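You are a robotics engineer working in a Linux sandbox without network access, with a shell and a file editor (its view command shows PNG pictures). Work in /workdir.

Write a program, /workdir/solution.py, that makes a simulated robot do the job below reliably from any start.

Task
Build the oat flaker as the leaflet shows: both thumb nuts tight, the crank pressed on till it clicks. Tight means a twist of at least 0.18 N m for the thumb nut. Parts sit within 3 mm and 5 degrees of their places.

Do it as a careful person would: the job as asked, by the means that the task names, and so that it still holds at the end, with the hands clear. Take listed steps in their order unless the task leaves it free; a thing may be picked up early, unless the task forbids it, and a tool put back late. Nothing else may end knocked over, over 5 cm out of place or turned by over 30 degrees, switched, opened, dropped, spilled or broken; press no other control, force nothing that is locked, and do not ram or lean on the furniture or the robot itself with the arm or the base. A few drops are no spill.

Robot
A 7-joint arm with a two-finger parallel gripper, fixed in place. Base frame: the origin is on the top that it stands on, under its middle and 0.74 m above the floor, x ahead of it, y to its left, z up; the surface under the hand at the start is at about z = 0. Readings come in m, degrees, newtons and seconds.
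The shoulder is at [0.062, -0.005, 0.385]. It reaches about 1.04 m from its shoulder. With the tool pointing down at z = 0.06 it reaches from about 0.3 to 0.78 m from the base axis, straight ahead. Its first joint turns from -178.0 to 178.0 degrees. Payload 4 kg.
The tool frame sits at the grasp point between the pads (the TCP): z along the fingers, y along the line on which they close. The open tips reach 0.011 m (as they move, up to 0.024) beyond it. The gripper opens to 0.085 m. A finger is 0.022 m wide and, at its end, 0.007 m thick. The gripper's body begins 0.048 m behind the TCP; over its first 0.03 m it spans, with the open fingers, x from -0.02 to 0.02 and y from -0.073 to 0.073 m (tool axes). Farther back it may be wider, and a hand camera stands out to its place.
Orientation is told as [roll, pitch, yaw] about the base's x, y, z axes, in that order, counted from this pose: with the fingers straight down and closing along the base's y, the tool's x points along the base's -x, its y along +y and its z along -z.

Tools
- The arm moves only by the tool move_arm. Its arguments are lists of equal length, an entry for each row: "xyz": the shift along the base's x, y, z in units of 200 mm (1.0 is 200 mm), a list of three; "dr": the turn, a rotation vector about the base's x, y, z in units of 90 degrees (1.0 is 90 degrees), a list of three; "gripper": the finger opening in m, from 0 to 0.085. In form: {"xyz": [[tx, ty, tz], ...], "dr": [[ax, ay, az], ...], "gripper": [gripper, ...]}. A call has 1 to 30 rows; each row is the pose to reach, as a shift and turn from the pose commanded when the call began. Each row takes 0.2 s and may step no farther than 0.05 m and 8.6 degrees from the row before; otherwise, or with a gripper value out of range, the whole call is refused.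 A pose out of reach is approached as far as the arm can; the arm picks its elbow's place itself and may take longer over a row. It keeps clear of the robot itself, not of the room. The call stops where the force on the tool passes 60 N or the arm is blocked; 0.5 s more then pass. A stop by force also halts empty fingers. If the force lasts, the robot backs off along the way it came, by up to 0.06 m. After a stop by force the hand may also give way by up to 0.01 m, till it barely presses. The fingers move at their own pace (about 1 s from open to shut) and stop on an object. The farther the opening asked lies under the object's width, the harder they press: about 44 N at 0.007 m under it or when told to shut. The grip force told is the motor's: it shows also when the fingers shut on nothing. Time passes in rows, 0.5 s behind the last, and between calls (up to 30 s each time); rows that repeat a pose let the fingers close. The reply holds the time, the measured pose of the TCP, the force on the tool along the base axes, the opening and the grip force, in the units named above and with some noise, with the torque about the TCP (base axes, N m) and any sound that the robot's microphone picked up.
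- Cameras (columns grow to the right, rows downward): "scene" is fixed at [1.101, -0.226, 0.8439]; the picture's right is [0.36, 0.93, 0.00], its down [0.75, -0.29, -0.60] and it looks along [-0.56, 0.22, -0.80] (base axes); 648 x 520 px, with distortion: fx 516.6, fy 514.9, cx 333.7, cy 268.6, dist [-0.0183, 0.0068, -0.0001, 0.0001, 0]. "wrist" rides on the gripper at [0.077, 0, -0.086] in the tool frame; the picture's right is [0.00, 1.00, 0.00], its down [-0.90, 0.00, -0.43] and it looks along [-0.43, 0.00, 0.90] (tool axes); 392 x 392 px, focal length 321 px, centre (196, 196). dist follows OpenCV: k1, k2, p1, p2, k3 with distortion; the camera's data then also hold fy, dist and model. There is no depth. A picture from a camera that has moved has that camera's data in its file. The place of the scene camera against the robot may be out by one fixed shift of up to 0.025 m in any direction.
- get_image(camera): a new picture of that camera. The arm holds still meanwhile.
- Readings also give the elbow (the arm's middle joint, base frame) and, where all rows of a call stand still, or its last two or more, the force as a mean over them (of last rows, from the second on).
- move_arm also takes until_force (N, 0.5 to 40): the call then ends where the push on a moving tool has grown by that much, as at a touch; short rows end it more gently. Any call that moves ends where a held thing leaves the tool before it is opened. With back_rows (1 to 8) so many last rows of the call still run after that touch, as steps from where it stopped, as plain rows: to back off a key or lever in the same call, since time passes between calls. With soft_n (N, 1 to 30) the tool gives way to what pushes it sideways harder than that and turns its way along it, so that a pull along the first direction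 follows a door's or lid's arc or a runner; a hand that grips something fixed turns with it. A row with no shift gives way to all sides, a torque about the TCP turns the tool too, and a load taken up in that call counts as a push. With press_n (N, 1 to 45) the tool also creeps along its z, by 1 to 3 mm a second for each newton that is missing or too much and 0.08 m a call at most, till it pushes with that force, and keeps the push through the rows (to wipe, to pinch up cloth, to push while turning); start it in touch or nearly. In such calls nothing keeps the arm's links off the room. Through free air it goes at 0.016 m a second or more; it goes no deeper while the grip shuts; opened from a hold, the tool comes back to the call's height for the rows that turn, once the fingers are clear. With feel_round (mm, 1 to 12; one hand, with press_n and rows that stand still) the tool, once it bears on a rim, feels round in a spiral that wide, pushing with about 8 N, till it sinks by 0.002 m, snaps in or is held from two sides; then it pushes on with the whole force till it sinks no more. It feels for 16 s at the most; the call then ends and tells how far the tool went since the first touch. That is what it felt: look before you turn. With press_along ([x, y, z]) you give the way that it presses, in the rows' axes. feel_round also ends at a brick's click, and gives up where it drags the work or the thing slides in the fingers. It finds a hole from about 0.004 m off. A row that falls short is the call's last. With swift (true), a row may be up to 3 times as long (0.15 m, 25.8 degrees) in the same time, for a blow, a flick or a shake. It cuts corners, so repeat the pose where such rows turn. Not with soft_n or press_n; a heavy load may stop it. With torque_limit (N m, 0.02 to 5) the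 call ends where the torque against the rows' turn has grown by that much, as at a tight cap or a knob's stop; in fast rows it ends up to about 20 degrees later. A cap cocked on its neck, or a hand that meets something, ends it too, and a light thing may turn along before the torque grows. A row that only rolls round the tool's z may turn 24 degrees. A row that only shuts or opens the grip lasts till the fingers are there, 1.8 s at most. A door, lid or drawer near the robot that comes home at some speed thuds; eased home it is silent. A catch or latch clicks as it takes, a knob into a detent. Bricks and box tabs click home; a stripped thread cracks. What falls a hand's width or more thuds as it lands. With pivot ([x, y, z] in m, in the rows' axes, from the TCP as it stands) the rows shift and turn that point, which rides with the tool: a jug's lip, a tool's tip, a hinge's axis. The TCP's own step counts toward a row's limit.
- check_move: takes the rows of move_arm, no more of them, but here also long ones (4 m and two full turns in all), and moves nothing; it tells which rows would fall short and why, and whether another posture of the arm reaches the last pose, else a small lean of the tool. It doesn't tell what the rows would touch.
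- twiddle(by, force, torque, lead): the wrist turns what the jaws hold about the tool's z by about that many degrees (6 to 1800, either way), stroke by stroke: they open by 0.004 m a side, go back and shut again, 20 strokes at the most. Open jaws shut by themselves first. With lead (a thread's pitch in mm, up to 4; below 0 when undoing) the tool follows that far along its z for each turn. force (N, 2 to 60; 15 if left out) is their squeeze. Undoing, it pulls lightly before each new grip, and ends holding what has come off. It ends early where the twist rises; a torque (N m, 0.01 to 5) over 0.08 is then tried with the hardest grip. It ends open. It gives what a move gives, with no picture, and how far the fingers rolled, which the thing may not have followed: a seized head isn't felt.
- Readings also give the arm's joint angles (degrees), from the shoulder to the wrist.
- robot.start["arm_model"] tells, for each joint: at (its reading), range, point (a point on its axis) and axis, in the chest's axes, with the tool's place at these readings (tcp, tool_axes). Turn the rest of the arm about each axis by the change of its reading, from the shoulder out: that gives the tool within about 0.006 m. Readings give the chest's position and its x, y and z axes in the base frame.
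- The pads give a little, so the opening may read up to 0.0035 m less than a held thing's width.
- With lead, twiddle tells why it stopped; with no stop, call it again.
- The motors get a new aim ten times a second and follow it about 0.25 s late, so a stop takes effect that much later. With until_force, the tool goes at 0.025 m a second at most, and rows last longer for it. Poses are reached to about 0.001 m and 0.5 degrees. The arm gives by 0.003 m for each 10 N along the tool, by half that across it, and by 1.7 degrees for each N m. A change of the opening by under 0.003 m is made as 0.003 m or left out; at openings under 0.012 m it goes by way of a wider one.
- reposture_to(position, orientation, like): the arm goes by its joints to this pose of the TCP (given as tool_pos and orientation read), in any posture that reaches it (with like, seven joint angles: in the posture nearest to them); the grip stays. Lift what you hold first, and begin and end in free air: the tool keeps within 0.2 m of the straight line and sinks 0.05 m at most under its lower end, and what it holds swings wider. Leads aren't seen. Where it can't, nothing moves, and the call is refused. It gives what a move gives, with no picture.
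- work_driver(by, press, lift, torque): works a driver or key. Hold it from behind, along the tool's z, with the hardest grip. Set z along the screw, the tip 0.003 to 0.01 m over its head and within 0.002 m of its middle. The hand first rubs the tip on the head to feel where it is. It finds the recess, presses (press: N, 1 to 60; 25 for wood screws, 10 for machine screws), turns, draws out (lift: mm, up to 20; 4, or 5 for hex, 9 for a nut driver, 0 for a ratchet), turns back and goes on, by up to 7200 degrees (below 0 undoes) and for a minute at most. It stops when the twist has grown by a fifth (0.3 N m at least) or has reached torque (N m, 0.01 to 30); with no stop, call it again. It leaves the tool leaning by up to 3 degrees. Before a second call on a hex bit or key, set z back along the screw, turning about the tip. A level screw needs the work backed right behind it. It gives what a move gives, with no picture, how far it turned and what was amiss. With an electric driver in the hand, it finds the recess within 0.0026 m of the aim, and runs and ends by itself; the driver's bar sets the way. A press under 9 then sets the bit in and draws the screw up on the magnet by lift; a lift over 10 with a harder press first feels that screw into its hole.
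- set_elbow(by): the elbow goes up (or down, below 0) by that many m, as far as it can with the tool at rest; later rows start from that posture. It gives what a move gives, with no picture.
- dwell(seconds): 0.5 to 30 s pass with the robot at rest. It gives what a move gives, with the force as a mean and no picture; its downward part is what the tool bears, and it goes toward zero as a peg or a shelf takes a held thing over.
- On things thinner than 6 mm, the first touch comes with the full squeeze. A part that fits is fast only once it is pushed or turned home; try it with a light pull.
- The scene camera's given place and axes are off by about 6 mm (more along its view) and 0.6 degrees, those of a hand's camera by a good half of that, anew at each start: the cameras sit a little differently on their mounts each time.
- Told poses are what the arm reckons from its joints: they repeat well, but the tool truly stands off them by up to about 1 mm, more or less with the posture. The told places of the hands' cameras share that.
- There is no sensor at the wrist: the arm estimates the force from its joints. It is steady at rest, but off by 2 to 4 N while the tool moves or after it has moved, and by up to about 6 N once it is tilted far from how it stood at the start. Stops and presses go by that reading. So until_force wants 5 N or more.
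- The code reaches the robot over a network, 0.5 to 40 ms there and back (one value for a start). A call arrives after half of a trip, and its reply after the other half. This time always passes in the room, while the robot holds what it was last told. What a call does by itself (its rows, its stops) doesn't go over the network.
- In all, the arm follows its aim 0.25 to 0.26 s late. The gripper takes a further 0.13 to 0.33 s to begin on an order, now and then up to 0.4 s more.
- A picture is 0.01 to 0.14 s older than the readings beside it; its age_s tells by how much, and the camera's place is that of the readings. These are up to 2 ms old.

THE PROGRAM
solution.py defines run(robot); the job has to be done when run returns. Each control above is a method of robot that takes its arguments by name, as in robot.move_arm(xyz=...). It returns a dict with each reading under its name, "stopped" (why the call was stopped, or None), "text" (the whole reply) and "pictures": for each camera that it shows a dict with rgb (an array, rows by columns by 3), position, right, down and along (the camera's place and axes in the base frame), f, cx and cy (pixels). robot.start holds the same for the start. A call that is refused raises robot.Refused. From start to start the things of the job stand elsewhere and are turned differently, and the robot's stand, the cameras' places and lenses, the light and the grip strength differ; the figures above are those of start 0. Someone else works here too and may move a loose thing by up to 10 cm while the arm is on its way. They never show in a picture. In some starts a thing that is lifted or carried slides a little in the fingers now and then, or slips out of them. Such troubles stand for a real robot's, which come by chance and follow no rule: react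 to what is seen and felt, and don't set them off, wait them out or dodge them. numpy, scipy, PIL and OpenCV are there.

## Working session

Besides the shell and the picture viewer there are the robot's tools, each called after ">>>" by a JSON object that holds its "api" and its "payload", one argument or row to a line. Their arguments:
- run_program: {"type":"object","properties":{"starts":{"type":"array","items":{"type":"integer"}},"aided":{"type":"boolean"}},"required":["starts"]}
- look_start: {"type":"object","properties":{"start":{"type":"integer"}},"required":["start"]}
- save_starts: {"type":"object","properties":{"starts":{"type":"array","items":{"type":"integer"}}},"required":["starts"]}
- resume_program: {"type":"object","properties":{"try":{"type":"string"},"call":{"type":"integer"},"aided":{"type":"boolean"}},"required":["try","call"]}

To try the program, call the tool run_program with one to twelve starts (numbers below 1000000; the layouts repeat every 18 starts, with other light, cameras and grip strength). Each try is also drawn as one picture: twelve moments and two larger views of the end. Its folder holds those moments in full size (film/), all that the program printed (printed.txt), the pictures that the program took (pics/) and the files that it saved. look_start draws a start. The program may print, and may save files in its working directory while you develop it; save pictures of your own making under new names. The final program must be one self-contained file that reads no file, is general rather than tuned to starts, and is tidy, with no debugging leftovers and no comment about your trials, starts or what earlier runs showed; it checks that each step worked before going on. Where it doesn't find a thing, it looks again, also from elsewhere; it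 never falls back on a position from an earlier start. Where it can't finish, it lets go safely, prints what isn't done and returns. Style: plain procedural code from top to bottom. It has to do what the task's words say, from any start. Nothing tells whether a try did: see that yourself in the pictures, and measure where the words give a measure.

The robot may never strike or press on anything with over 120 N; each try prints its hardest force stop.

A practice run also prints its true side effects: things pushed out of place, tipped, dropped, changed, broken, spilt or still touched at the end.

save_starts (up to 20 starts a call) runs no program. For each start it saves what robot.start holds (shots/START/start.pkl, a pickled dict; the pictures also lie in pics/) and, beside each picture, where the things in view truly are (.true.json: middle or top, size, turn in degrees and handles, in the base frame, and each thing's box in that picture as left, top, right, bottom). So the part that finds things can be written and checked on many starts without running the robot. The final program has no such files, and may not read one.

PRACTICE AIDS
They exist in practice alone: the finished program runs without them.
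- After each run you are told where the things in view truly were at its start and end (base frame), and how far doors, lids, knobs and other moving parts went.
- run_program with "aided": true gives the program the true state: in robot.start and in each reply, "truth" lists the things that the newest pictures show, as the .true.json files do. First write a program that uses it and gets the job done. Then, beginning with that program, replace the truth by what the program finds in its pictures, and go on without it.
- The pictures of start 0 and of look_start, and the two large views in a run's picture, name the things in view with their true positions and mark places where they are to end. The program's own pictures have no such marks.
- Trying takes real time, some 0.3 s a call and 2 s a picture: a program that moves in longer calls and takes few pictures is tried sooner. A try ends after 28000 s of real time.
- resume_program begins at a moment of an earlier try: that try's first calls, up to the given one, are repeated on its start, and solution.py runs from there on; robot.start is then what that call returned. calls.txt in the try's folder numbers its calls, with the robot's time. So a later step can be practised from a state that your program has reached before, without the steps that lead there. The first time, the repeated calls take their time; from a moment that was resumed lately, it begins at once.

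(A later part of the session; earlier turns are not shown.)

```bash
cd /workdir && cat src/70_grips*
```

```text
# ---------------------------------------------------------------- grips

def cloud(xs, ys, zs):
    """Points a millimetre apart that fill a line or a rectangle."""
    spans = [np.arange(span[0], span[-1] + 0.01) for span in map(np.atleast_1d, (xs, ys, zs))]
    return np.stack(np.meshgrid(*spans), -1).reshape(-1, 3) * MM


def grips_on(kind, closing, approach, across, contact, spots, depths, pitches, offsets=(0,), cost=0.0):
    """Tool poses, in a part's frame, whose pads cover enough of the contact points (lengths in mm).

    The pads close along one axis; their tips go so deep past a spot, from a direction pitched about that axis.
    Where they touch a round part along a line, they must also cover some way to both sides of it."""
    found, shape, tip = [], MODELS[kind], tip_reach(across * MM)
    line_contact = (np.ptp(contact, axis=0) > 0).sum() == 1
    aside = 2 * MM * line_contact * unit(np.cross(closing, contact[-1] - contact[0]))
    for side, spot, pitch, depth, offset in itertools.product((1, -1), spots, pitches, depths, offsets):
        z = spin(closing, pitch) @ approach
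        R = np.c_[np.cross(side * closing, z), side * closing, z]
        G = pose(np.array(spot) * MM + z * (depth * MM - tip) + R[:, 0] * offset * MM, R)
        on_pad = apply(inverse(G), contact + np.array([ORIGIN, aside, -aside])[:, None])
        inside = (np.abs(on_pad[..., 0]) < 10.51 * MM) & (on_pad[..., 2] < tip) & (on_pad[..., 2] > tip - 28 * MM)
        on_pad = on_pad[0, inside.all(0)]
        size = len(on_pad) if line_contact else 0.8 * np.sqrt(len(on_pad))
        if size < 5:
            continue
        centre = on_pad.mean(0)
        if distance(hand_shape((across + 3) * MM)["whole"], apply(inverse(G), shape["skin"])).min() > 0.9 * MM:
            lever = apply(G, centre) - shape["middle"]
            found.append({"G": G, "width": across * MM, "centre": centre, "off middle": np.hypot(*lever[:2]),
                          "cost": cost + 10 / min(size, 14) + 25 * np.linalg.norm(lever) + 30 * abs(centre[0])})
    return found


def grips_of(kind):
    """All ways to hold a kind of part."""
    if "grips" in MODELS[kind]:
        return MODELS[kind]["grips"]
    around, upper = range(0, 360, 15), range(-60, 61, 15)
    if kind in ("bearing", "keeper"):
        high = 21 if kind == "bearing" else 12
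        spots = [(0, y, high / 2) for y in (0, 18, 37)]
        top = cloud((-7, 7), (-47, 47), high / 2)
        top = top[(np.abs(np.abs(top[:, 1]) - 15.5 * MM) > 4.5 * MM) | (kind == "keeper")]
        found = (grips_on(kind, X, -Z, 16, cloud(0, (-47, 47), (0.5, high)), spots, (high / 2 - 3, 0.5, -2), around)
                 + grips_on(kind, Z, X, high, top, spots, (5, 1, -2), around))
    elif kind == "scoop":
        found = grips_on(kind, X, -Z, 58, cloud(0, (-38, 38), (2, 35)), [(0, y, 28) for y in (0, 25, -25)],
                         (12, 4), range(-60, 61, 15))
        for y in (-41.6, 41.6):
            found += grips_on(kind, Y, -Z, 2.4, cloud((-24, 24), y, (16, 35.5)), [(0, y, 30)], (0.5, 8, -2),
                              range(-45, 46, 15), (0, 10, -10))
        for roll in (0, 15, -15, 30, -30):
            found += grips_on(kind, spin(Y, roll) @ X, spin(Y, roll) @ -Z, 15.8, cloud(0, (-59, -53), 20),
                              [(0, -58, 20)], (8,), upper, cost=1)
    elif kind == "bridge":
        found = grips_on(kind, Y, -Z, 48, cloud((-55, 55), 0, (0.5, 7.5)), [(x, 0, 4) for x in (0, 20, 40)],
                         (5, 2, 0), range(-45, 46, 15))
    elif kind == "nut":
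        rim = cloud(0, 0, (4.4, 13.5))
        found = grips_on(kind, X, -Z, 25.4, rim, [(0, 0, 9)], (5, 2.5), range(0, 181, 15), (0, 5, -5))
        for low, pitches in ((1.6, (30, 45, 60)), (12.2, (120, 135, 150))):
            found += grips_on(kind, X, -Z, 25.4, rim, [(0, y, low) for y in (0, 2, -2)], (0,), pitches, (11, -11))
    elif kind == "hopper":
        found = grips_on(kind, X, -Z, 58, cloud(0, 0, (43, 65)), [(0, 0, 54)], (8, 2), range(0, 181, 15))
    elif kind == "lid":
        found = (grips_on(kind, X, -Z, 21.6, cloud(0, 0, (19.5, 30.5)), [(0, 0, 25)], (7, 3), range(0, 61, 15), (0, 4, -4))
                 + grips_on(kind, X, -Z, 58.6, cloud(0, 0, (6, 11)), [(0, 0, 8.5)], (4,), range(0, 181, 15), cost=1))
    elif kind == "crank":
        found = []
        for roll in (0, 15, -15, 165, 180, 195):
            found += grips_on(kind, spin(X, roll) @ Z, spin(X, roll) @ Y, 20, cloud((1, 21), 0, 0), [(4, 0, 0), (1, 0, 0)],
                              (6, 3.5), (-30, -15, -7, 0, 7, 15, 30), (0, 2, -2))
    else:
        face = cloud(0, (-14, 14), (-14, 14))
        found = (grips_on(kind, X, -Z, 64, face[np.linalg.norm(face, axis=1) < 14 * MM], [(0, 0, 10)], (4.5,), (0,),
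                          (0, 3.5, -3.5), cost=0.5)
                 + grips_on(kind, Y, -Z, 30, cloud((-31, 31), 0, 0), [(0, 0, 0)], (7,), range(-45, 46, 15)))
    MODELS[kind]["grips"] = {key: np.array([grip[key] for grip in found]) for key in found[0]}
    return MODELS[kind]["grips"]


def symmetries(kind):
    """The turns that leave a part looking as before."""
    if kind in ROUND:
        return [turn(Z, a) for a in range(0, 360, 15)]
    if "roller" in kind:
        return [turn(X, a) @ turn(Z, b) for a in range(0, 360, 5) for b in (0, 180)[:1 + (kind == "idle roller")]]
    same = [turn(Z, a) for a in (0, 180)[:1 + (kind in ("bearing", "keeper", "bridge"))]]
    if kind in ("keeper", "bridge"):
        same += [pose(2 * MODELS[kind]["middle"]) @ turn(Y, 180) @ T for T in same]
    return same


def hand_clearance(tools, opening, skip=(), extra=(), limit=0.01):
    """The least distance between the hand, at any of the tool poses, and the known and extra things."""
    hand = hand_shape(opening)
    tools = np.reshape(tools, (-1, 4, 4))
    least = clearance(hand["fine"] @ tools[:, :3, :3].transpose(0, 2, 1) + tools[:, None, :3, 3], skip, limit)
    things = [(thing["kind"], thing["T"]) for name, thing in WORLD.items() if name not in skip] + list(extra)
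    for (kind, T), tool_pose in itertools.product(things, tools):
        shape, relative = MODELS[kind], inverse(tool_pose) @ T
        if least > 0 and "skin" in shape and distance(hand["whole"], apply(relative, [shape["middle"]]))[0] < shape["radius"]:
            least = min(least, distance(hand["whole"], apply(relative, shape["skin"])).min())
    return least


# ---------------------------------------------------------------- planning how to get a part to its seat

BACK_OFF = 0.05


def stop_at(kind, T, cost=0.0, seat=None):
    """A pose where a part is taken or left, with the tool's pose and a first cost for each grip there."""
    grips = grips_of(kind)
    tools = (T @ np.array(symmetries(kind)))[:, None] @ grips["G"]
    costs = np.full(tools.shape[:2], cost, float)
    tilt = np.degrees(np.arccos(np.clip(-tools[..., 2, 2], -1, 1)))
    lowest = (tools[..., 2, 3] + tip_reach(grips["width"]) * tools[..., 2, 2] - 0.011 * np.abs(tools[..., 2, 0])
              - (grips["width"] / 2 + 0.007) * np.abs(tools[..., 2, 1]))
    floor = BOARD_TOP if apply(T, MODELS[kind]["corners"])[:, 2].min() > BOARD_TOP - MM else 0
    costs += (tilt / 40) ** 2 + 1.5 * tools[..., 2, 0].clip(-1, 0) ** 2
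    for failed in STATE["failed"]:
        costs += 2.5 * ((np.abs(tools - failed)[..., :3, :] < (0.2, 0.2, 0.2, 0.012)).all((-1, -2)))
    costs[(tilt > 92) | (lowest < floor + MM)] = np.inf
    if seat and kind in ("bearing", "keeper", "bridge"):
        costs += (grips["off middle"] / 0.015) ** 2
    if seat and kind == "nut":
        costs[:, (grips["G"][:, 2, 2] > -0.999) | (np.abs(grips["centre"][:, 0]) > MM)] = np.inf
    open_ = np.isfinite(costs)
    if open_.any():
        q, ok = postures(tools[open_])
        costs[open_] += np.where(ok, 0.12 * (q[:, 4] ** 2 + q[:, 6] ** 2) + 3 * (np.abs(q[:, 3] - 1.45) - 0.75).clip(0) ** 2
                                 + 2 * q[:, 2] ** 2, np.inf)
    return {"T": T, "tools": tools, "costs": costs, "openings": {}, "seat": seat}


def way_in(T, seat):
    """The tool poses that lead to a tool pose: along the fingers, or along a seat's path."""
    if seat is None:
        return [shifted(T, -BACK_OFF * T[:3, 2]), T]
    return [shifted(T, shift) for shift in seat["path"]] + [T]


def try_out(name, kind, stop, variant, grip):
    """What the tightness of the room costs for one grip at one stop, and how wide to open there."""
    T, across, seat = stop["tools"][variant, grip], grips_of(kind)["width"][grip], stop["seat"]
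    if clearance(apply(T, hand_shape(across + 6 * MM)["fine"]), (name,), 2 * MM) < MM:
        return np.inf, None
    ins, outs = way_in(T, seat), way_in(T, None)
    rise = (0.07 if seat else 0.042) * Z
    ways = ins, outs, [T, shifted(T, rise)], [outs[0], shifted(outs[0], rise)]
    paths = [np.concatenate([line(a, b, 0.02) for a, b in zip(way, way[1:])]) for way in ways]
    q, ok = postures(ins[0])
    if not ok[0] or not line_reachable(np.concatenate(paths), q[0]):
        return np.inf, None
    others = [other for other in WORLD if other not in FLOOR]
    if hand_clearance(T, across, others) < 1.2 * MM:
        return np.inf, None
    best = (np.inf, None)
    for play in (3 * MM,) if seat else (7 * MM, 4 * MM):
        opening = min(0.085, max(0.0125, across + 2 * play))
        room = hand_clearance(paths[1], opening, FLOOR + (name,))
        if room < MM or hand_clearance(paths[1], opening, others, [(kind, stop["T"])]) < MM:
            continue
        if seat:
            room = min(room, hand_clearance(paths[0], across, (name,)))
            load = apply(inverse(T) @ stop["T"], MODELS[kind]["skin"])
            if clearance(np.array([apply(at, load) for at in paths[0]]), (name, "frame")) < 2 * MM:
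                continue
        if room >= MM:
            best = min(best, (3.5 * max(0, 1 - room / (7 * MM)) ** 2 + 0.6 * (play == 4 * MM), opening))
            if room > 6 * MM:
                break
    return best


def chosen(kind, stop, variant, grip):
    T = stop["tools"][variant, grip]
    return {"tool": T, "part": T @ inverse(grips_of(kind)["G"][grip]), "opening": stop["openings"][variant, grip],
            "seat": stop["seat"]}


def best_stop(name, stops, grip):
    """The cheapest of the stops at which the hand can leave a part that it holds by a given grip."""
    options = sorted((cost, k, variant) for k, stop in enumerate(stops) for variant, cost in enumerate(stop["costs"][:, grip]))
    for cost, k, variant in options:
        if np.isfinite(cost):
            cost, stops[k]["openings"][variant, grip] = try_out(name, KINDS[name], stops[k], variant, grip)
            if np.isfinite(cost):
                return chosen(KINDS[name], stops[k], variant, grip)
    return None


def cheapest_plan(name, kind, first, between, seats):
    """The first transfer on the cheapest way from a stop to one of the seats, by any of the stops between."""
    stops = [first] + between + seats
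    grip_costs = grips_of(kind)["cost"] + 2.5
    table = np.array([stop["costs"].min(0) for stop in stops])
    for _ in range(1500):
        remaining = np.r_[np.full(1 + len(between), np.inf), np.zeros(len(seats))]
        for _ in range(4):
            onward = table[1:] + remaining[1:, None]
            total = table[:1 + len(between)] + grip_costs + onward.min(0)
            remaining[:1 + len(between)] = total.min(1)
        if not np.isfinite(remaining[0]):
            return None
        steps, here = [], 0
        while here <= len(between) and len(steps) < 8:
            grip = total[here].argmin()
            steps += [(here, grip), (1 + onward[:, grip].argmin(), grip)]
            here = steps[-1][0]
        steps = [(k, stops[k]["costs"][:, grip].argmin(), grip) for k, grip in steps]
        untried = [(k, variant, grip) for k, variant, grip in steps if (variant, grip) not in stops[k]["openings"]]
        if not untried:
            take, leave = [chosen(kind, stops[k], variant, grip) for k, variant, grip in steps[:2]]
            grips, grip = grips_of(kind), steps[0][2]
            hold = {"index": grip, "grip": inverse(grips["G"][grip]), "width": grips["width"][grip],
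                    "centre": grips["centre"][grip]}
            return {"take": take, "leave": leave, "hold": hold, "cost": remaining[0], "transfers": len(steps) // 2}
        for k, variant, grip in untried:
            cost, stops[k]["openings"][variant, grip] = try_out(name, kind, stops[k], variant, grip)
            stops[k]["costs"][variant, grip] += cost
            table[k, grip] = stops[k]["costs"][:, grip].min()
    return None


def free_spots(name):
    """Places on the board with room round them and within easy reach, the best first."""
    spots = apply(WORLD["board"]["T"], np.mgrid[-0.38:0.38:39j, -0.07:0.07:8j, BOARD_TOP:BOARD_TOP:1j].reshape(3, -1).T)
    room = np.array([clearance(spot + np.outer((0.005, 0.06), Z), FLOOR + (name,), 0.11) for spot in spots])
    merit = np.where(room > min(0.04, MODELS[KINDS[name]]["radius"] + 0.012), room, -np.inf)
    merit -= 0.25 * np.abs(np.linalg.norm(spots, axis=1) - 0.52)
    best = []
    while len(best) < 3 and np.isfinite(merit.max()):
        best.append(spots[merit.argmax()])
        merit[np.linalg.norm(spots - best[-1], axis=1) < 0.07] = -np.inf
    return best


def resting_stops(name, spot):
    """The poses in which a part can be left at a spot, to be taken again by another grip."""
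    kind, stops = KINDS[name], []
    shape = MODELS[kind]
    for side in UNDERSIDES[kind]:
        upright_round = kind in ROUND and abs(side[2]) == 1
        for yaw in range(0, 360, 360 if upright_round else 30) if np.abs(side).max() == 1 else ():
            R = spin(Z, yaw) @ aligning(side, -Z)
            T = pose(spot - R @ shape["middle"], R)
            T = shifted(T, Z * (BOARD_TOP - apply(T, shape["corners"])[:, 2].min()))
            if clearance(apply(T, shape["skin"]), FLOOR + (name,)) > 8 * MM:
                stops.append(stop_at(kind, T))
    return stops


def plan_for(name):
    """How to take a part and where to leave it next: in one of the seats, or on the board in another pose."""
    kind, T = KINDS[name], WORLD[name]["T"]
    if kind in ROUND and abs(T[2, 2]) < 0.999:
        T = T @ turn(Z, -np.degrees(np.arctan2(T[2, 0], T[2, 1])))
    first = stop_at(kind, T)
    goals = [stop_at(kind, seat["T"], seat["cost"], seat) for seat in seats_for(kind)]
    best = cheapest_plan(name, kind, first, [], goals)
    for spot in free_spots(name) if best is None or best["cost"] > 11 else ():
        plan = cheapest_plan(name, kind, first, resting_stops(name, spot), goals)
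        if plan and (best is None or plan["cost"] < best["cost"]):
            best = plan
        if plan:
            break
    return best


# ---------------------------------------------------------------- the seats (mm, in the frame's axes)

def join(name, home, T):
    """Makes a seated part one with the frame's model; T is its pose in the frame's axes."""
    STATE["seated"][name] = {"kind": KINDS[name], "home": home, "T": T}
    WORLD.pop(name, None)
    MODELS["frame"] = joined(MODELS["frame"], MODELS[KINDS[name]], T)


def free_homes(kind):
    """Where a kind of part belongs and none of its kind sits yet."""
    places = {"scoop": [(0, -6, 15.5)], "bearing": [(-42, 0, 71.2), (42, 0, 71.2)], "idle roller": [(0, 15.5, 87.3)],
              "drive roller": [(0, -15.5, 87.3)], "keeper": [(-42, 0, 92.2), (42, 0, 92.2)], "bridge": [(0, 0, 104.2)],
              "nut": [(-42, 0, 112.2), (42, 0, 112.2)], "hopper": [(0, 0, 105.2)], "lid": [(0, 0, 165.2)],
              "crank": [(63, -15.5, 87.3)]}
    taken = [part["home"][:2, 3] / MM for part in STATE["seated"].values() if part["kind"] == kind]
    return [pose(np.array(place) * MM) for place in places[kind] if all(np.linalg.norm(at - place[:2]) > 5 for at in taken)]


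def seats_for(kind):
    """The free seats of a kind of part: where it is let go, and the shifts that lead there.

    A keeper is taken on down by the spare height, until it sits or the finger tips touch the rollers."""
    frame, seats = WORLD["frame"]["T"], []
    for home in free_homes(kind):
        above = 129 - home[2, 3] / MM
        if kind == "scoop":
            ways = [(pose(), [(0, -out, high), (0, -out, 20), (0, -out, 1.5), (0, 0, 1.5)], cost)
                    for out, high, cost in ((93, 70, 0), (60, 125, 3), (40, 125, 3.5), (20, 125, 4))]
        elif kind == "crank":
            ways = [(pose(out * MM * X) @ turn(X, a), [(34 - out, 0, 0), (22 - out, 0, 0)], out + 2 + abs(a) / 60)
                    for a in range(-90, 91, 15) for out in (-2, 0.5, 3, 6)]
        elif kind == "nut":
            ways = [(pose(8 * MM * Z), [(0, 0, 30), (0, 0, 9)], 0)]
        elif kind in ("hopper", "lid"):
            ways = [(pose(), [(0, 0, 40), (0, 0, 12)], 0)]
        elif "roller" in kind:
            ways = [(pose(high * MM * Z), [(0, 0, 70), (0, 0, 22)], 0.15 * high) for high in (0, 2.5)]
        else:
            ways = [(pose(high * MM * Z), [(0, 0, above + 20 - high), (0, 0, above - high)], 0.15 * high)
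                    for high in ((0, 3, 5.5) if kind == "keeper" else (0,))]
        for change, path, cost in ways:
            seats.append({"home": home, "T": frame @ home @ change, "cost": cost, "shifts": np.array(path) * MM,
                          "path": np.array(path) * MM @ frame[:3, :3].T, "spare": change[2, 3] * (kind == "keeper")})
    return seats
```

```bash
cd /workdir && cat src/80_watching* src/85_handling*
```

```text
# ---------------------------------------------------------------- keeping track of things

SURE = 0.55
SEEMS_NEARER = 1.1 * MM  # by so much a part in the fingers looks nearer to the camera than it is


class Stuck(Exception):
    """The job can't go on."""


def views_round(target, reach, slants, skip=(), earlier=()):
    """Pictures of a target from several sides, after the earlier ones."""
    views = list(earlier)
    for slant in slants:
        view = look(target, reach, slant, views, skip)
        views += [view] if view else []
    return views


def survey(slant, aside=0.03):
    """Pictures all along the board."""
    stops = [(u, aside * (-1) ** k, BOARD_TOP) for k, u in enumerate(np.linspace(-0.42, 0.42, 7))]
    views = []
    for stop in sorted(apply(WORLD["board"]["T"], stops), key=np.linalg.norm):
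        view = look(stop, 0.45, slant, views[-1:])
        views += [view] if view else []
    return views


def leaflet_views():
    """Pictures of the leaflet's two ends, from well above it."""
    ends = apply(WORLD["leaflet"]["T"], [(-0.2, 0.03, 0.05), (0.2, 0.03, 0.05)])
    return [view for end in ends for view in views_round(end, 0.45, (20,), ("leaflet",))]


def take_stock():
    """Finds the board, the leaflet and the parts, and how the camera sits."""
    pictures = STATE["robot"].start["pictures"]
    STATE["told mount"] = STATE["mount"] = inverse(tool()) @ camera_pose(pictures["wrist"])
    put("board", "board", board_in_scene(view_of(pictures["scene"])))
    put("unknown", "unknown", WORLD["board"]["T"])
    put("room", "room", WORLD["board"]["T"])
    move(shifted(tool(), Z * max(0, 0.34 - tool()[2, 3])))
    views = survey(16)
    del WORLD["unknown"]
    find_board(views)
    put("room", "room", WORLD["board"]["T"])
    find_leaflet(views)
    large = ["frame", "hopper", "bridge", "lid"]
    for name in large:
        find(name, views)
    if "frame" not in WORLD and find("frame", survey(28, 0.08)) < 0.45:
        raise Stuck("the frame was not found")
    close = views_round(middle_of("frame"), 0.24, (10, 45, 45, 45), ("frame",))
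    calibrate(views + close, [name for name in ["board"] + large if name in WORLD])
    find_leaflet(views + leaflet_views())
    for name in large:
        find(name, views + close if name == "frame" else views)
    find_missing(views)
    calibrate(views + close, [name for name in ["board", *KINDS] if name in WORLD])
    STATE["frame at start"] = STATE["frame at survey"] = WORLD["frame"]["T"]
    for name, kind in (("bridge", "rest"), ("idle roller", "cradle"), ("drive roller", "cradle")):
        if name in WORLD:
            along = unit(WORLD[name]["T"][:3, 0] * (1, 1, 0))
            put(f"{name}'s {kind}", kind, pose((*middle_of(name)[:2], BOARD_TOP), np.c_[along, np.cross(Z, along), Z]))


def audit(views):
    """Forgets the loose parts that the views should show but don't."""
    for name in [name for name in KINDS if name in WORLD and name != "frame"]:
        points = apply(WORLD[name]["T"], shape_of(name)["patches"][0])
        showing = [view for view in views
                   if (in_picture(view, pixels(view, points)) & ~covered(view, points, (name,))).mean() > 0.7]
        if showing and colouring(KINDS[name], WORLD[name]["T"], showing, (name,)) < 0.15:
            del WORLD[name]


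def inspect(name, anywhere):
    """Finds from close by how a part lies near its noted place, with more pictures while in doubt; gives how well it was seen."""
    kind, views = KINDS[name], []
    for slants in ((20, 40), (55, 30), (45, 60)):
        centre = middle_of(name)
        views = views_round(centre, 0.15 + 1.1 * shape_of(name)["radius"], slants, (name,), views)
        found = recognise(name, centre, views, anywhere=anywhere)
        for place in likely_places(name, views, 2) if found["quality"] < 0.7 else ():
            found = max(found, recognise(name, place, views), key=lambda result: result["score"])
        if found["quality"] < 0.42:
            break
        T, margin = which_way_round(name, found["T"], views) if kind in ("nut", "bearing", "scoop") else (found["T"], 1)
        put(name, kind, T)
        if np.linalg.norm(middle_of(name) - centre) > 0.01:
            views = []
        elif margin > (0.25 if kind == "nut" else 0.12) and found["quality"] > SURE:
            break
    return found["quality"]


def locate(name):
    """Makes sure from close by where a part lies, and searches for it if it isn't where it was."""
    last = STATE["lost"].pop(name, None)
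    for attempt in range(7):
        if name in WORLD:
            last = middle_of(name)
            raised = apply(WORLD[name]["T"], shape_of(name)["corners"])[:, 2].min() > BOARD_TOP + 11 * MM
            if inspect(name, raised or attempt > 2) > SURE - 0.02 * attempt:
                return True
            del WORLD[name]
        if attempt == 0 and last is not None:
            views = views_round(last * (1, 1, 0), 0.38, (15, 30, 30))
        elif attempt % 3 == 1 and name != "frame":
            views = views_round(middle_of("frame"), 0.28, (15, 45, 45, 45), ("frame",))
        else:
            views = survey(12 + 4 * attempt, 0.1 * (-1) ** attempt)
        audit(views)
        find_missing(views, name)
    return False


def spin_lock(kind, T):
    """The weight that keeps a round part from turning about its axis in a fit."""
    turns = (0.1, 1e3, 1e3) if "roller" in kind else (1e3, 1e3, 0.1 if kind in ROUND else 1e3)
    return trust(turns, 1e3, T[:3, :3])


def see_grip(view):
    """Measures how the held part sits between the fingers; gives how well it was seen.

    One picture tells little of depth, so the part keeps its depth in the fingers unless it has clearly slid."""
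    held, axes = STATE["held"], view["tool"][:3, :3]
    shape, pads = MODELS[held["kind"]], pose(held["centre"])

    def shown(T):
        return outline(shape, T, view, (id(shape),))[1].sum()

    def fitted(slip, turns, depth):
        guess = view["tool"] @ slip @ held["grip"]
        lever = apply(view["tool"], held["centre"]) - guess[:3, 3]
        prior = trust(turns, (3, 0.3, depth), axes, lever) + spin_lock(held["kind"], guess)
        T, quality = fit(held["kind"], guess, [view], (id(shape),), prior, (4, 3, 2, 2, 1.5, 1.5, 1, 1))
        return T, quality * min(1, 1.1 * np.sqrt(shown(T) / expected))

    expected = shown(view["tool"] @ held["grip"])
    if expected < 25:
        return 0.5
    (T, quality), free = fitted(pose(), 0.15, 0.03), fitted(pose(), (0.15, 6, 0.15), 3)
    for x, z, pitch in ((0, 0, 0), (0, 0, 9), (0, 0, -9), (0, 5, 0), (5, 0, 0), (-5, 0, 0), (0, -4, 0), (0, 9, 0),
                        (0, 0, 20), (0, 0, -20), (0, 0, 35), (0, 0, -35)):
        if max(quality, free[1]) > 0.72:
            break
        other = fitted(pose(np.array((x, 0, z)) * MM) @ pads @ turn(Y, pitch) @ inverse(pads), (2, 6, 1), 3)
        if other[1] > max(quality, free[1], 0.55) + 0.08:
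            free = other
    slid = shifted(free[0], axes @ unit((held["centre"] - STATE["mount"][:3, 3]) * (1, 0, 1)) * SEEMS_NEARER)
    off, turned = gap(slid @ inverse(held["grip"]) @ pads, T @ inverse(held["grip"]) @ pads)
    if max(off, np.radians(turned) * shape["radius"]) > 2.5 * MM and free[1] > max(quality + 0.04, SURE):
        T = slid
    quality = max(quality, free[1])
    if quality > 0.4:
        held["grip"] = inverse(view["tool"]) @ T
        view["holding"] = ((shape, T),)
    return quality


def see_frame(views):
    """Measures the frame's pose anew; False if it isn't near where it was. It keeps its height and tilt unless it has rocked."""
    before = WORLD["frame"]["T"]
    T, quality = fit("frame", before, views, ("frame",), trust(1, 3))
    for far, count in ((0.006, 6), (0.012, 12), (0.018, 16)):
        for a in np.arange(count) * 360 / count if quality < 0.7 else ():
            other = fit("frame", shifted(before, far * heading(a)), views, ("frame",), trust((1, 1, 2), 3))
            if other[1] > quality + 0.06:
                T, quality = other
    if angle(T[:3, 2], before[:3, 2]) < {1: 1.5, 2: 0.9}.get(len(views), 0):
        steady = nudged(before, difference(T, before) * (0, 0, 1, 1, 1, 0))
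        T, quality = fit("frame", steady, views, ("frame",), trust((0.005, 0.005, 2), (3, 3, 0.01)), (3, 2, 1.5, 1, 1))
    if quality > 0.5:
        put("frame", "frame", T)
    return quality > 0.5


def locate_frame():
    if not see_frame(views_round(middle_of("frame"), 0.26, (25, 45), ("frame",))):
        if not locate("frame"):
            raise Stuck("the frame is lost")
        measure_frame()


def measure_frame():
    return see_frame(views_round(middle_of("frame"), 0.24, (10, 45, 45, 45), ("frame",)))


def follow_board():
    """Where the frame has moved, the board may have slid along, with all that lies on it.

    After the arm has met something, board and leaflet are looked for anew as well."""
    if gap(WORLD["frame"]["T"], STATE["frame at survey"])[0] < 0.01 and STATE["stops"] == STATE["stops at survey"]:
        return
    before, STATE["frame at survey"] = WORLD["board"]["T"], WORLD["frame"]["T"]
    riding = [name for name in WORLD if name not in (*FLOOR, "frame", "room") and off_board(middle_of(name)) < 0]
    views = survey(16)
    STATE["stops at survey"] = STATE["stops"]
    if len(views) > 4:
        find_board(views)
        find_leaflet(views + leaflet_views())
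    for name in riding:
        WORLD[name]["T"] = WORLD["board"]["T"] @ inverse(before) @ WORLD[name]["T"]


# ---------------------------------------------------------------- taking and leaving parts

# In mm: how far aside and how high a seated part may seem to be, and how far its seat truly lets it move.
LEEWAY = {"scoop": (2.3, 3, 2.3), "idle roller": (4, 4.2, (2, 0.3, 0)), "drive roller": (4, 4.2, (2, 0.3, 0)),
          "nut": (3, 3, 0), "hopper": (3.5, 3, 1), "lid": (4, 3, 2), "crank": (5, 3.5, (2, 0, 0))}


def feel(goal, step=2 * MM, limit=7):
    """Moves gently, and stops at a touch; gives the distance that was left."""
    move(goal, step=step, until_force=limit)
    return gap(goal, tool())[0]


def holding():
    """Whether the fingers still stand at the held part's width."""
    return -4.5 * MM < width() - STATE["held"]["width"] < 3 * MM


def held_corners():
    return apply(tool() @ STATE["held"]["grip"], MODELS[STATE["held"]["kind"]]["corners"])


def lift():
    """Raises the held part off what it lay on, and clear of the frame's pins if it was among them."""
    frame, corners = WORLD["frame"]["T"], held_corners()
    if (np.abs(apply(inverse(frame), corners.mean(0))[:2]) > (0.07, 0.06)).any():
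        return move(shifted(tool(), 0.04 * Z), step=0.008)
    rise = apply(frame, MODELS["frame"]["corners"])[:, 2].max() + 0.015 - corners[:, 2].min()
    return feel(shifted(tool(), max(rise, 0.03) * frame[:3, 2]), 5 * MM, 12) < 3 * MM


def take(name, plan):
    """Picks a part up; False if it isn't in the hand afterwards."""
    kind, goal, opening = KINDS[name], plan["take"]["tool"], plan["take"]["opening"]
    back = pose(-BACK_OFF * Z)
    if not travel(goal @ back, opening):
        return False
    before = WORLD[name]["T"]
    T, quality = fit(kind, before, [snap()], (name,), trust((0.3, 0.3, 2), (2, 2, 0.3)) + spin_lock(kind, before))
    if quality < 0.35 or gap(T, before)[0] > 5 * MM:
        return False
    goal = T @ inverse(before) @ goal
    way_down = shifted(goal, -2.5 * MM * T[:3, 0] * (kind == "crank"))  # past the crank's arm
    settle(way_down @ back)
    if feel(way_down, 4 * MM, 8) < 2 * MM:
        if kind == "crank":
            feel(shifted(goal, -MM * T[:3, 0]), MM, 6)
        fingers(0)
        STATE["held"] = {"name": name, "kind": kind, **plan["hold"]}
        STATE["held"]["grip"] = pose(apply(inverse(tool()), goal[:3, 3]) * (1, 0, 1)) @ plan["hold"]["grip"]
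        if holding():
            del WORLD[name]
            if lift() and holding() and see_grip(snap()) > 0.4:
                return True
            put(name, kind, T)
            if holding():
                feel(goal, 4 * MM)
        STATE["held"] = None
        fingers(opening)
    move(tool() @ back, step=0.012)
    return False


def let_go(opening):
    """Opens the fingers and backs away along them."""
    held, STATE["held"] = STATE["held"], None
    put(held["name"], held["kind"], tool() @ held["grip"])
    fingers(opening)
    move(tool() @ pose(-BACK_OFF * Z), step=0.012)


def set_down(stop):
    """Leaves the held part on the board; False if the hand couldn't get there."""
    held = STATE["held"]
    if not travel(shifted(stop["part"] @ inverse(held["grip"]), 0.04 * Z)) or not holding():
        return False
    see_grip(snap())
    goal = stop["part"] @ inverse(held["grip"])
    settle(shifted(goal, 0.012 * Z))
    feel(shifted(goal, -0.5 * MM * Z), 1.5 * MM, 6)
    let_go(stop["opening"])
    return True


def put_aside():
    """Frees the hand: sets down what it still holds, wherever there is room."""
    held = STATE["held"]
    for spot in free_spots(held["name"]):
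        stop = holding() and best_stop(held["name"], resting_stops(held["name"], spot), held["index"])
        if stop and set_down(stop):
            return
    if holding():
        feel(shifted(tool(), Z * (BOARD_TOP - held_corners()[:, 2].min())), 4 * MM)
        let_go(min(0.085, held["width"] + 0.012))
    else:
        STATE["held"], STATE["lost"][held["name"]] = None, tool()[:3, 3]


def work_in(goal, along):
    """Slides the held part to its goal, and feels round for the way wherever it catches; with a nut it always does.

    Feeling round may leave the hand astray, so the part is set straight after it, and turned a little if it stays caught."""
    held, stalls = STATE["held"], 0

    def off():
        return (tool() @ held["grip"] - goal)[:3, 3]

    STATE["clicked"] = False
    for near in {"nut": (-3, 2.5, 3.5, 3.5), "crank": (6,) * 4, "keeper": (6,) * 7}.get(held["kind"], (2.8,) * 6):
        feel(shifted(STATE["aim"], (max(-off() @ along, 0) + 0.5 * MM) * along), 3 * MM, 6)
        caught_at = off() @ along
        if not holding() or STATE["clicked"] or caught_at > -near * MM:
            return holding() and (STATE["clicked"] or caught_at < 6 * MM)
        if move(STATE["aim"], rest=2, press_n=9, feel_round=3, press_along=along.tolist()):
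            feel(shifted(STATE["aim"], -3 * MM * along), MM, 2)
        if not holding() or STATE["clicked"]:
            return holding()
        see_grip(snap())
        stalls = stalls + 1 if off() @ along < min(caught_at + 2 * MM, -near * MM, -2.5 * MM) else 0
        aside = off() - (off() @ along) * along
        excess = unit(aside) * max(0, np.linalg.norm(aside) - 2.5 * MM)
        wiggle = spin(along, 1.3 * ((stalls + 1) // 2) * (-1) ** stalls)
        straight = pose(goal[:3, 3] + off() - excess, wiggle @ goal[:3, :3]) @ inverse(held["grip"])
        if gap(straight, tool())[1] > 10:
            return False
        if gap(straight, tool())[0] > MM or gap(straight, tool())[1] > 0.7:
            feel(straight, 2 * MM, 12)
    return False


def carry(goal):
    """Takes the held part to a pose at the frame. It stays low over the board for as long as it can, lest it fall far."""
    middle = apply(STATE["held"]["grip"], MODELS[STATE["held"]["kind"]]["middle"])
    bottom = carried(goal, width())[..., 2].min()
    ways = []
    for a, far, high in itertools.product(range(0, 360, 30), (0, 0.04, 0.08, 0.12, 0.16), (0.04, 0.075)):
        beside = shifted(goal, far * heading(a))
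        low = shifted(beside, min(0, high - bottom) * Z)
        at = apply(low, middle)
        cost = np.linalg.norm(at - apply(tool(), middle)) + 1.3 * far + 2 * high + 2 * max(0, off_board(at) + 0.05)
        ways += [(cost, low, beside)] * (far > 0 or a == 0)

    def summit(T):
        return max(apply(step["goal"], middle)[2] for step in route(T, width()) or [{"goal": pose(Z)}])

    best, tried = (summit(goal), []), 0
    for _, low, beside in sorted(ways, key=lambda way: way[0]):
        if best[0] < 0.115 or tried == 5:
            break
        tools = np.concatenate([line(low, beside), line(beside, goal)])
        if clearance(carried(low, width()), limit=0.016) > 0.015 and clearance(carried(tools, width()), limit=0.015) > 0.014:
            q, ok = postures(tools)
            if ok.all() and np.abs(np.diff(q, axis=0)).max() < 0.25 and links_clear(q):
                best, tried = min(best, (summit(low), [low, beside]), key=lambda way: way[0]), tried + 1
    return all(travel(T) for T in best[1] + [goal])


def bring_to_seat(stop):
    """Carries the held part along its seat's path, looking at part and frame on the way."""
    held, seat = STATE["held"], stop["seat"]
    release = inverse(WORLD["frame"]["T"]) @ stop["part"]

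    def aim(shift):
        return WORLD["frame"]["T"] @ pose(shift) @ release @ inverse(held["grip"])

    if not carry(aim(seat["shifts"][0])):
        return False
    for count, shift in enumerate(seat["shifts"]):
        if count and feel(aim(shift), 5 * MM) > 2.5 * MM or not holding():
            return False
        if count < 2:
            view = snap()
            if see_grip(view) < 0.4 or not see_frame([view]):
                return False
            settle(aim(shift))
    return work_in(WORLD["frame"]["T"] @ shifted(release, -seat["spare"] * Z), -unit(seat["path"][-1]))


def back_out(stop):
    """Draws the hand back out of a seat that the part didn't go into."""
    out = unit(stop["seat"]["path"][-1])
    left = (stop["tool"][:3, 3] + stop["seat"]["path"][0] - tool()[:3, 3]) @ out
    if left > 0 and gap(stop["tool"], tool())[0] < 0.15:
        feel(shifted(tool(), left * out), 5 * MM, 20)


def check_seat(name, home):
    """Looks, twice if in doubt, whether a part that was let go sits in its seat, and if so counts it to the frame."""
    kind = KINDS[name]
    aside, high, play = LEEWAY.get(kind, (3.5, 3.5, 0.4))
    for slants in ((35, 50), (20, 40, 55)):
        put(name, kind, WORLD["frame"]["T"] @ home)
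        views = views_round(middle_of(name), 0.21, slants, (name,))
        if not (views and see_frame(views)):
            locate_frame()
            continue
        frame = WORLD["frame"]["T"]
        if kind == "crank":
            guesses = [frame @ home @ pose(out * MM * X) @ turn(X, a)
                       for out in (0, 7) for a in (0, 15, -15, 35, -35, 60, -60, 90, -90)]
        else:
            guesses = [frame @ pose(above * MM * Z) @ home for above in (0, 5, 9, 20, 30, 41)]
        T, quality = max((fit(kind, guess, views, (name,), trust(3, 3) + spin_lock(kind, guess)) for guess in guesses),
                         key=lambda found: found[1] - 0.05 * (gap(found[0], guesses[0])[0] > 3 * MM))
        put(name, kind, T)
        off = difference(inverse(frame) @ T, home)[3:] / MM
        askew = angle(T[:3, 0], frame[:3, 0]) if kind == "crank" else gap(T, frame @ home)[1]
        misfit = max(np.hypot(*off[:2]) / aside, abs(off[2]) / high, askew / (8 if kind in ("nut", "crank") else 4))
        if quality > 0.45 and misfit < 1:
            join(name, home, shifted(home, np.clip(off, -np.array(play), play) * (MM, MM, 0)))
            return True
        if quality > 0.6 and misfit > 1.7:
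            break
    return False
```

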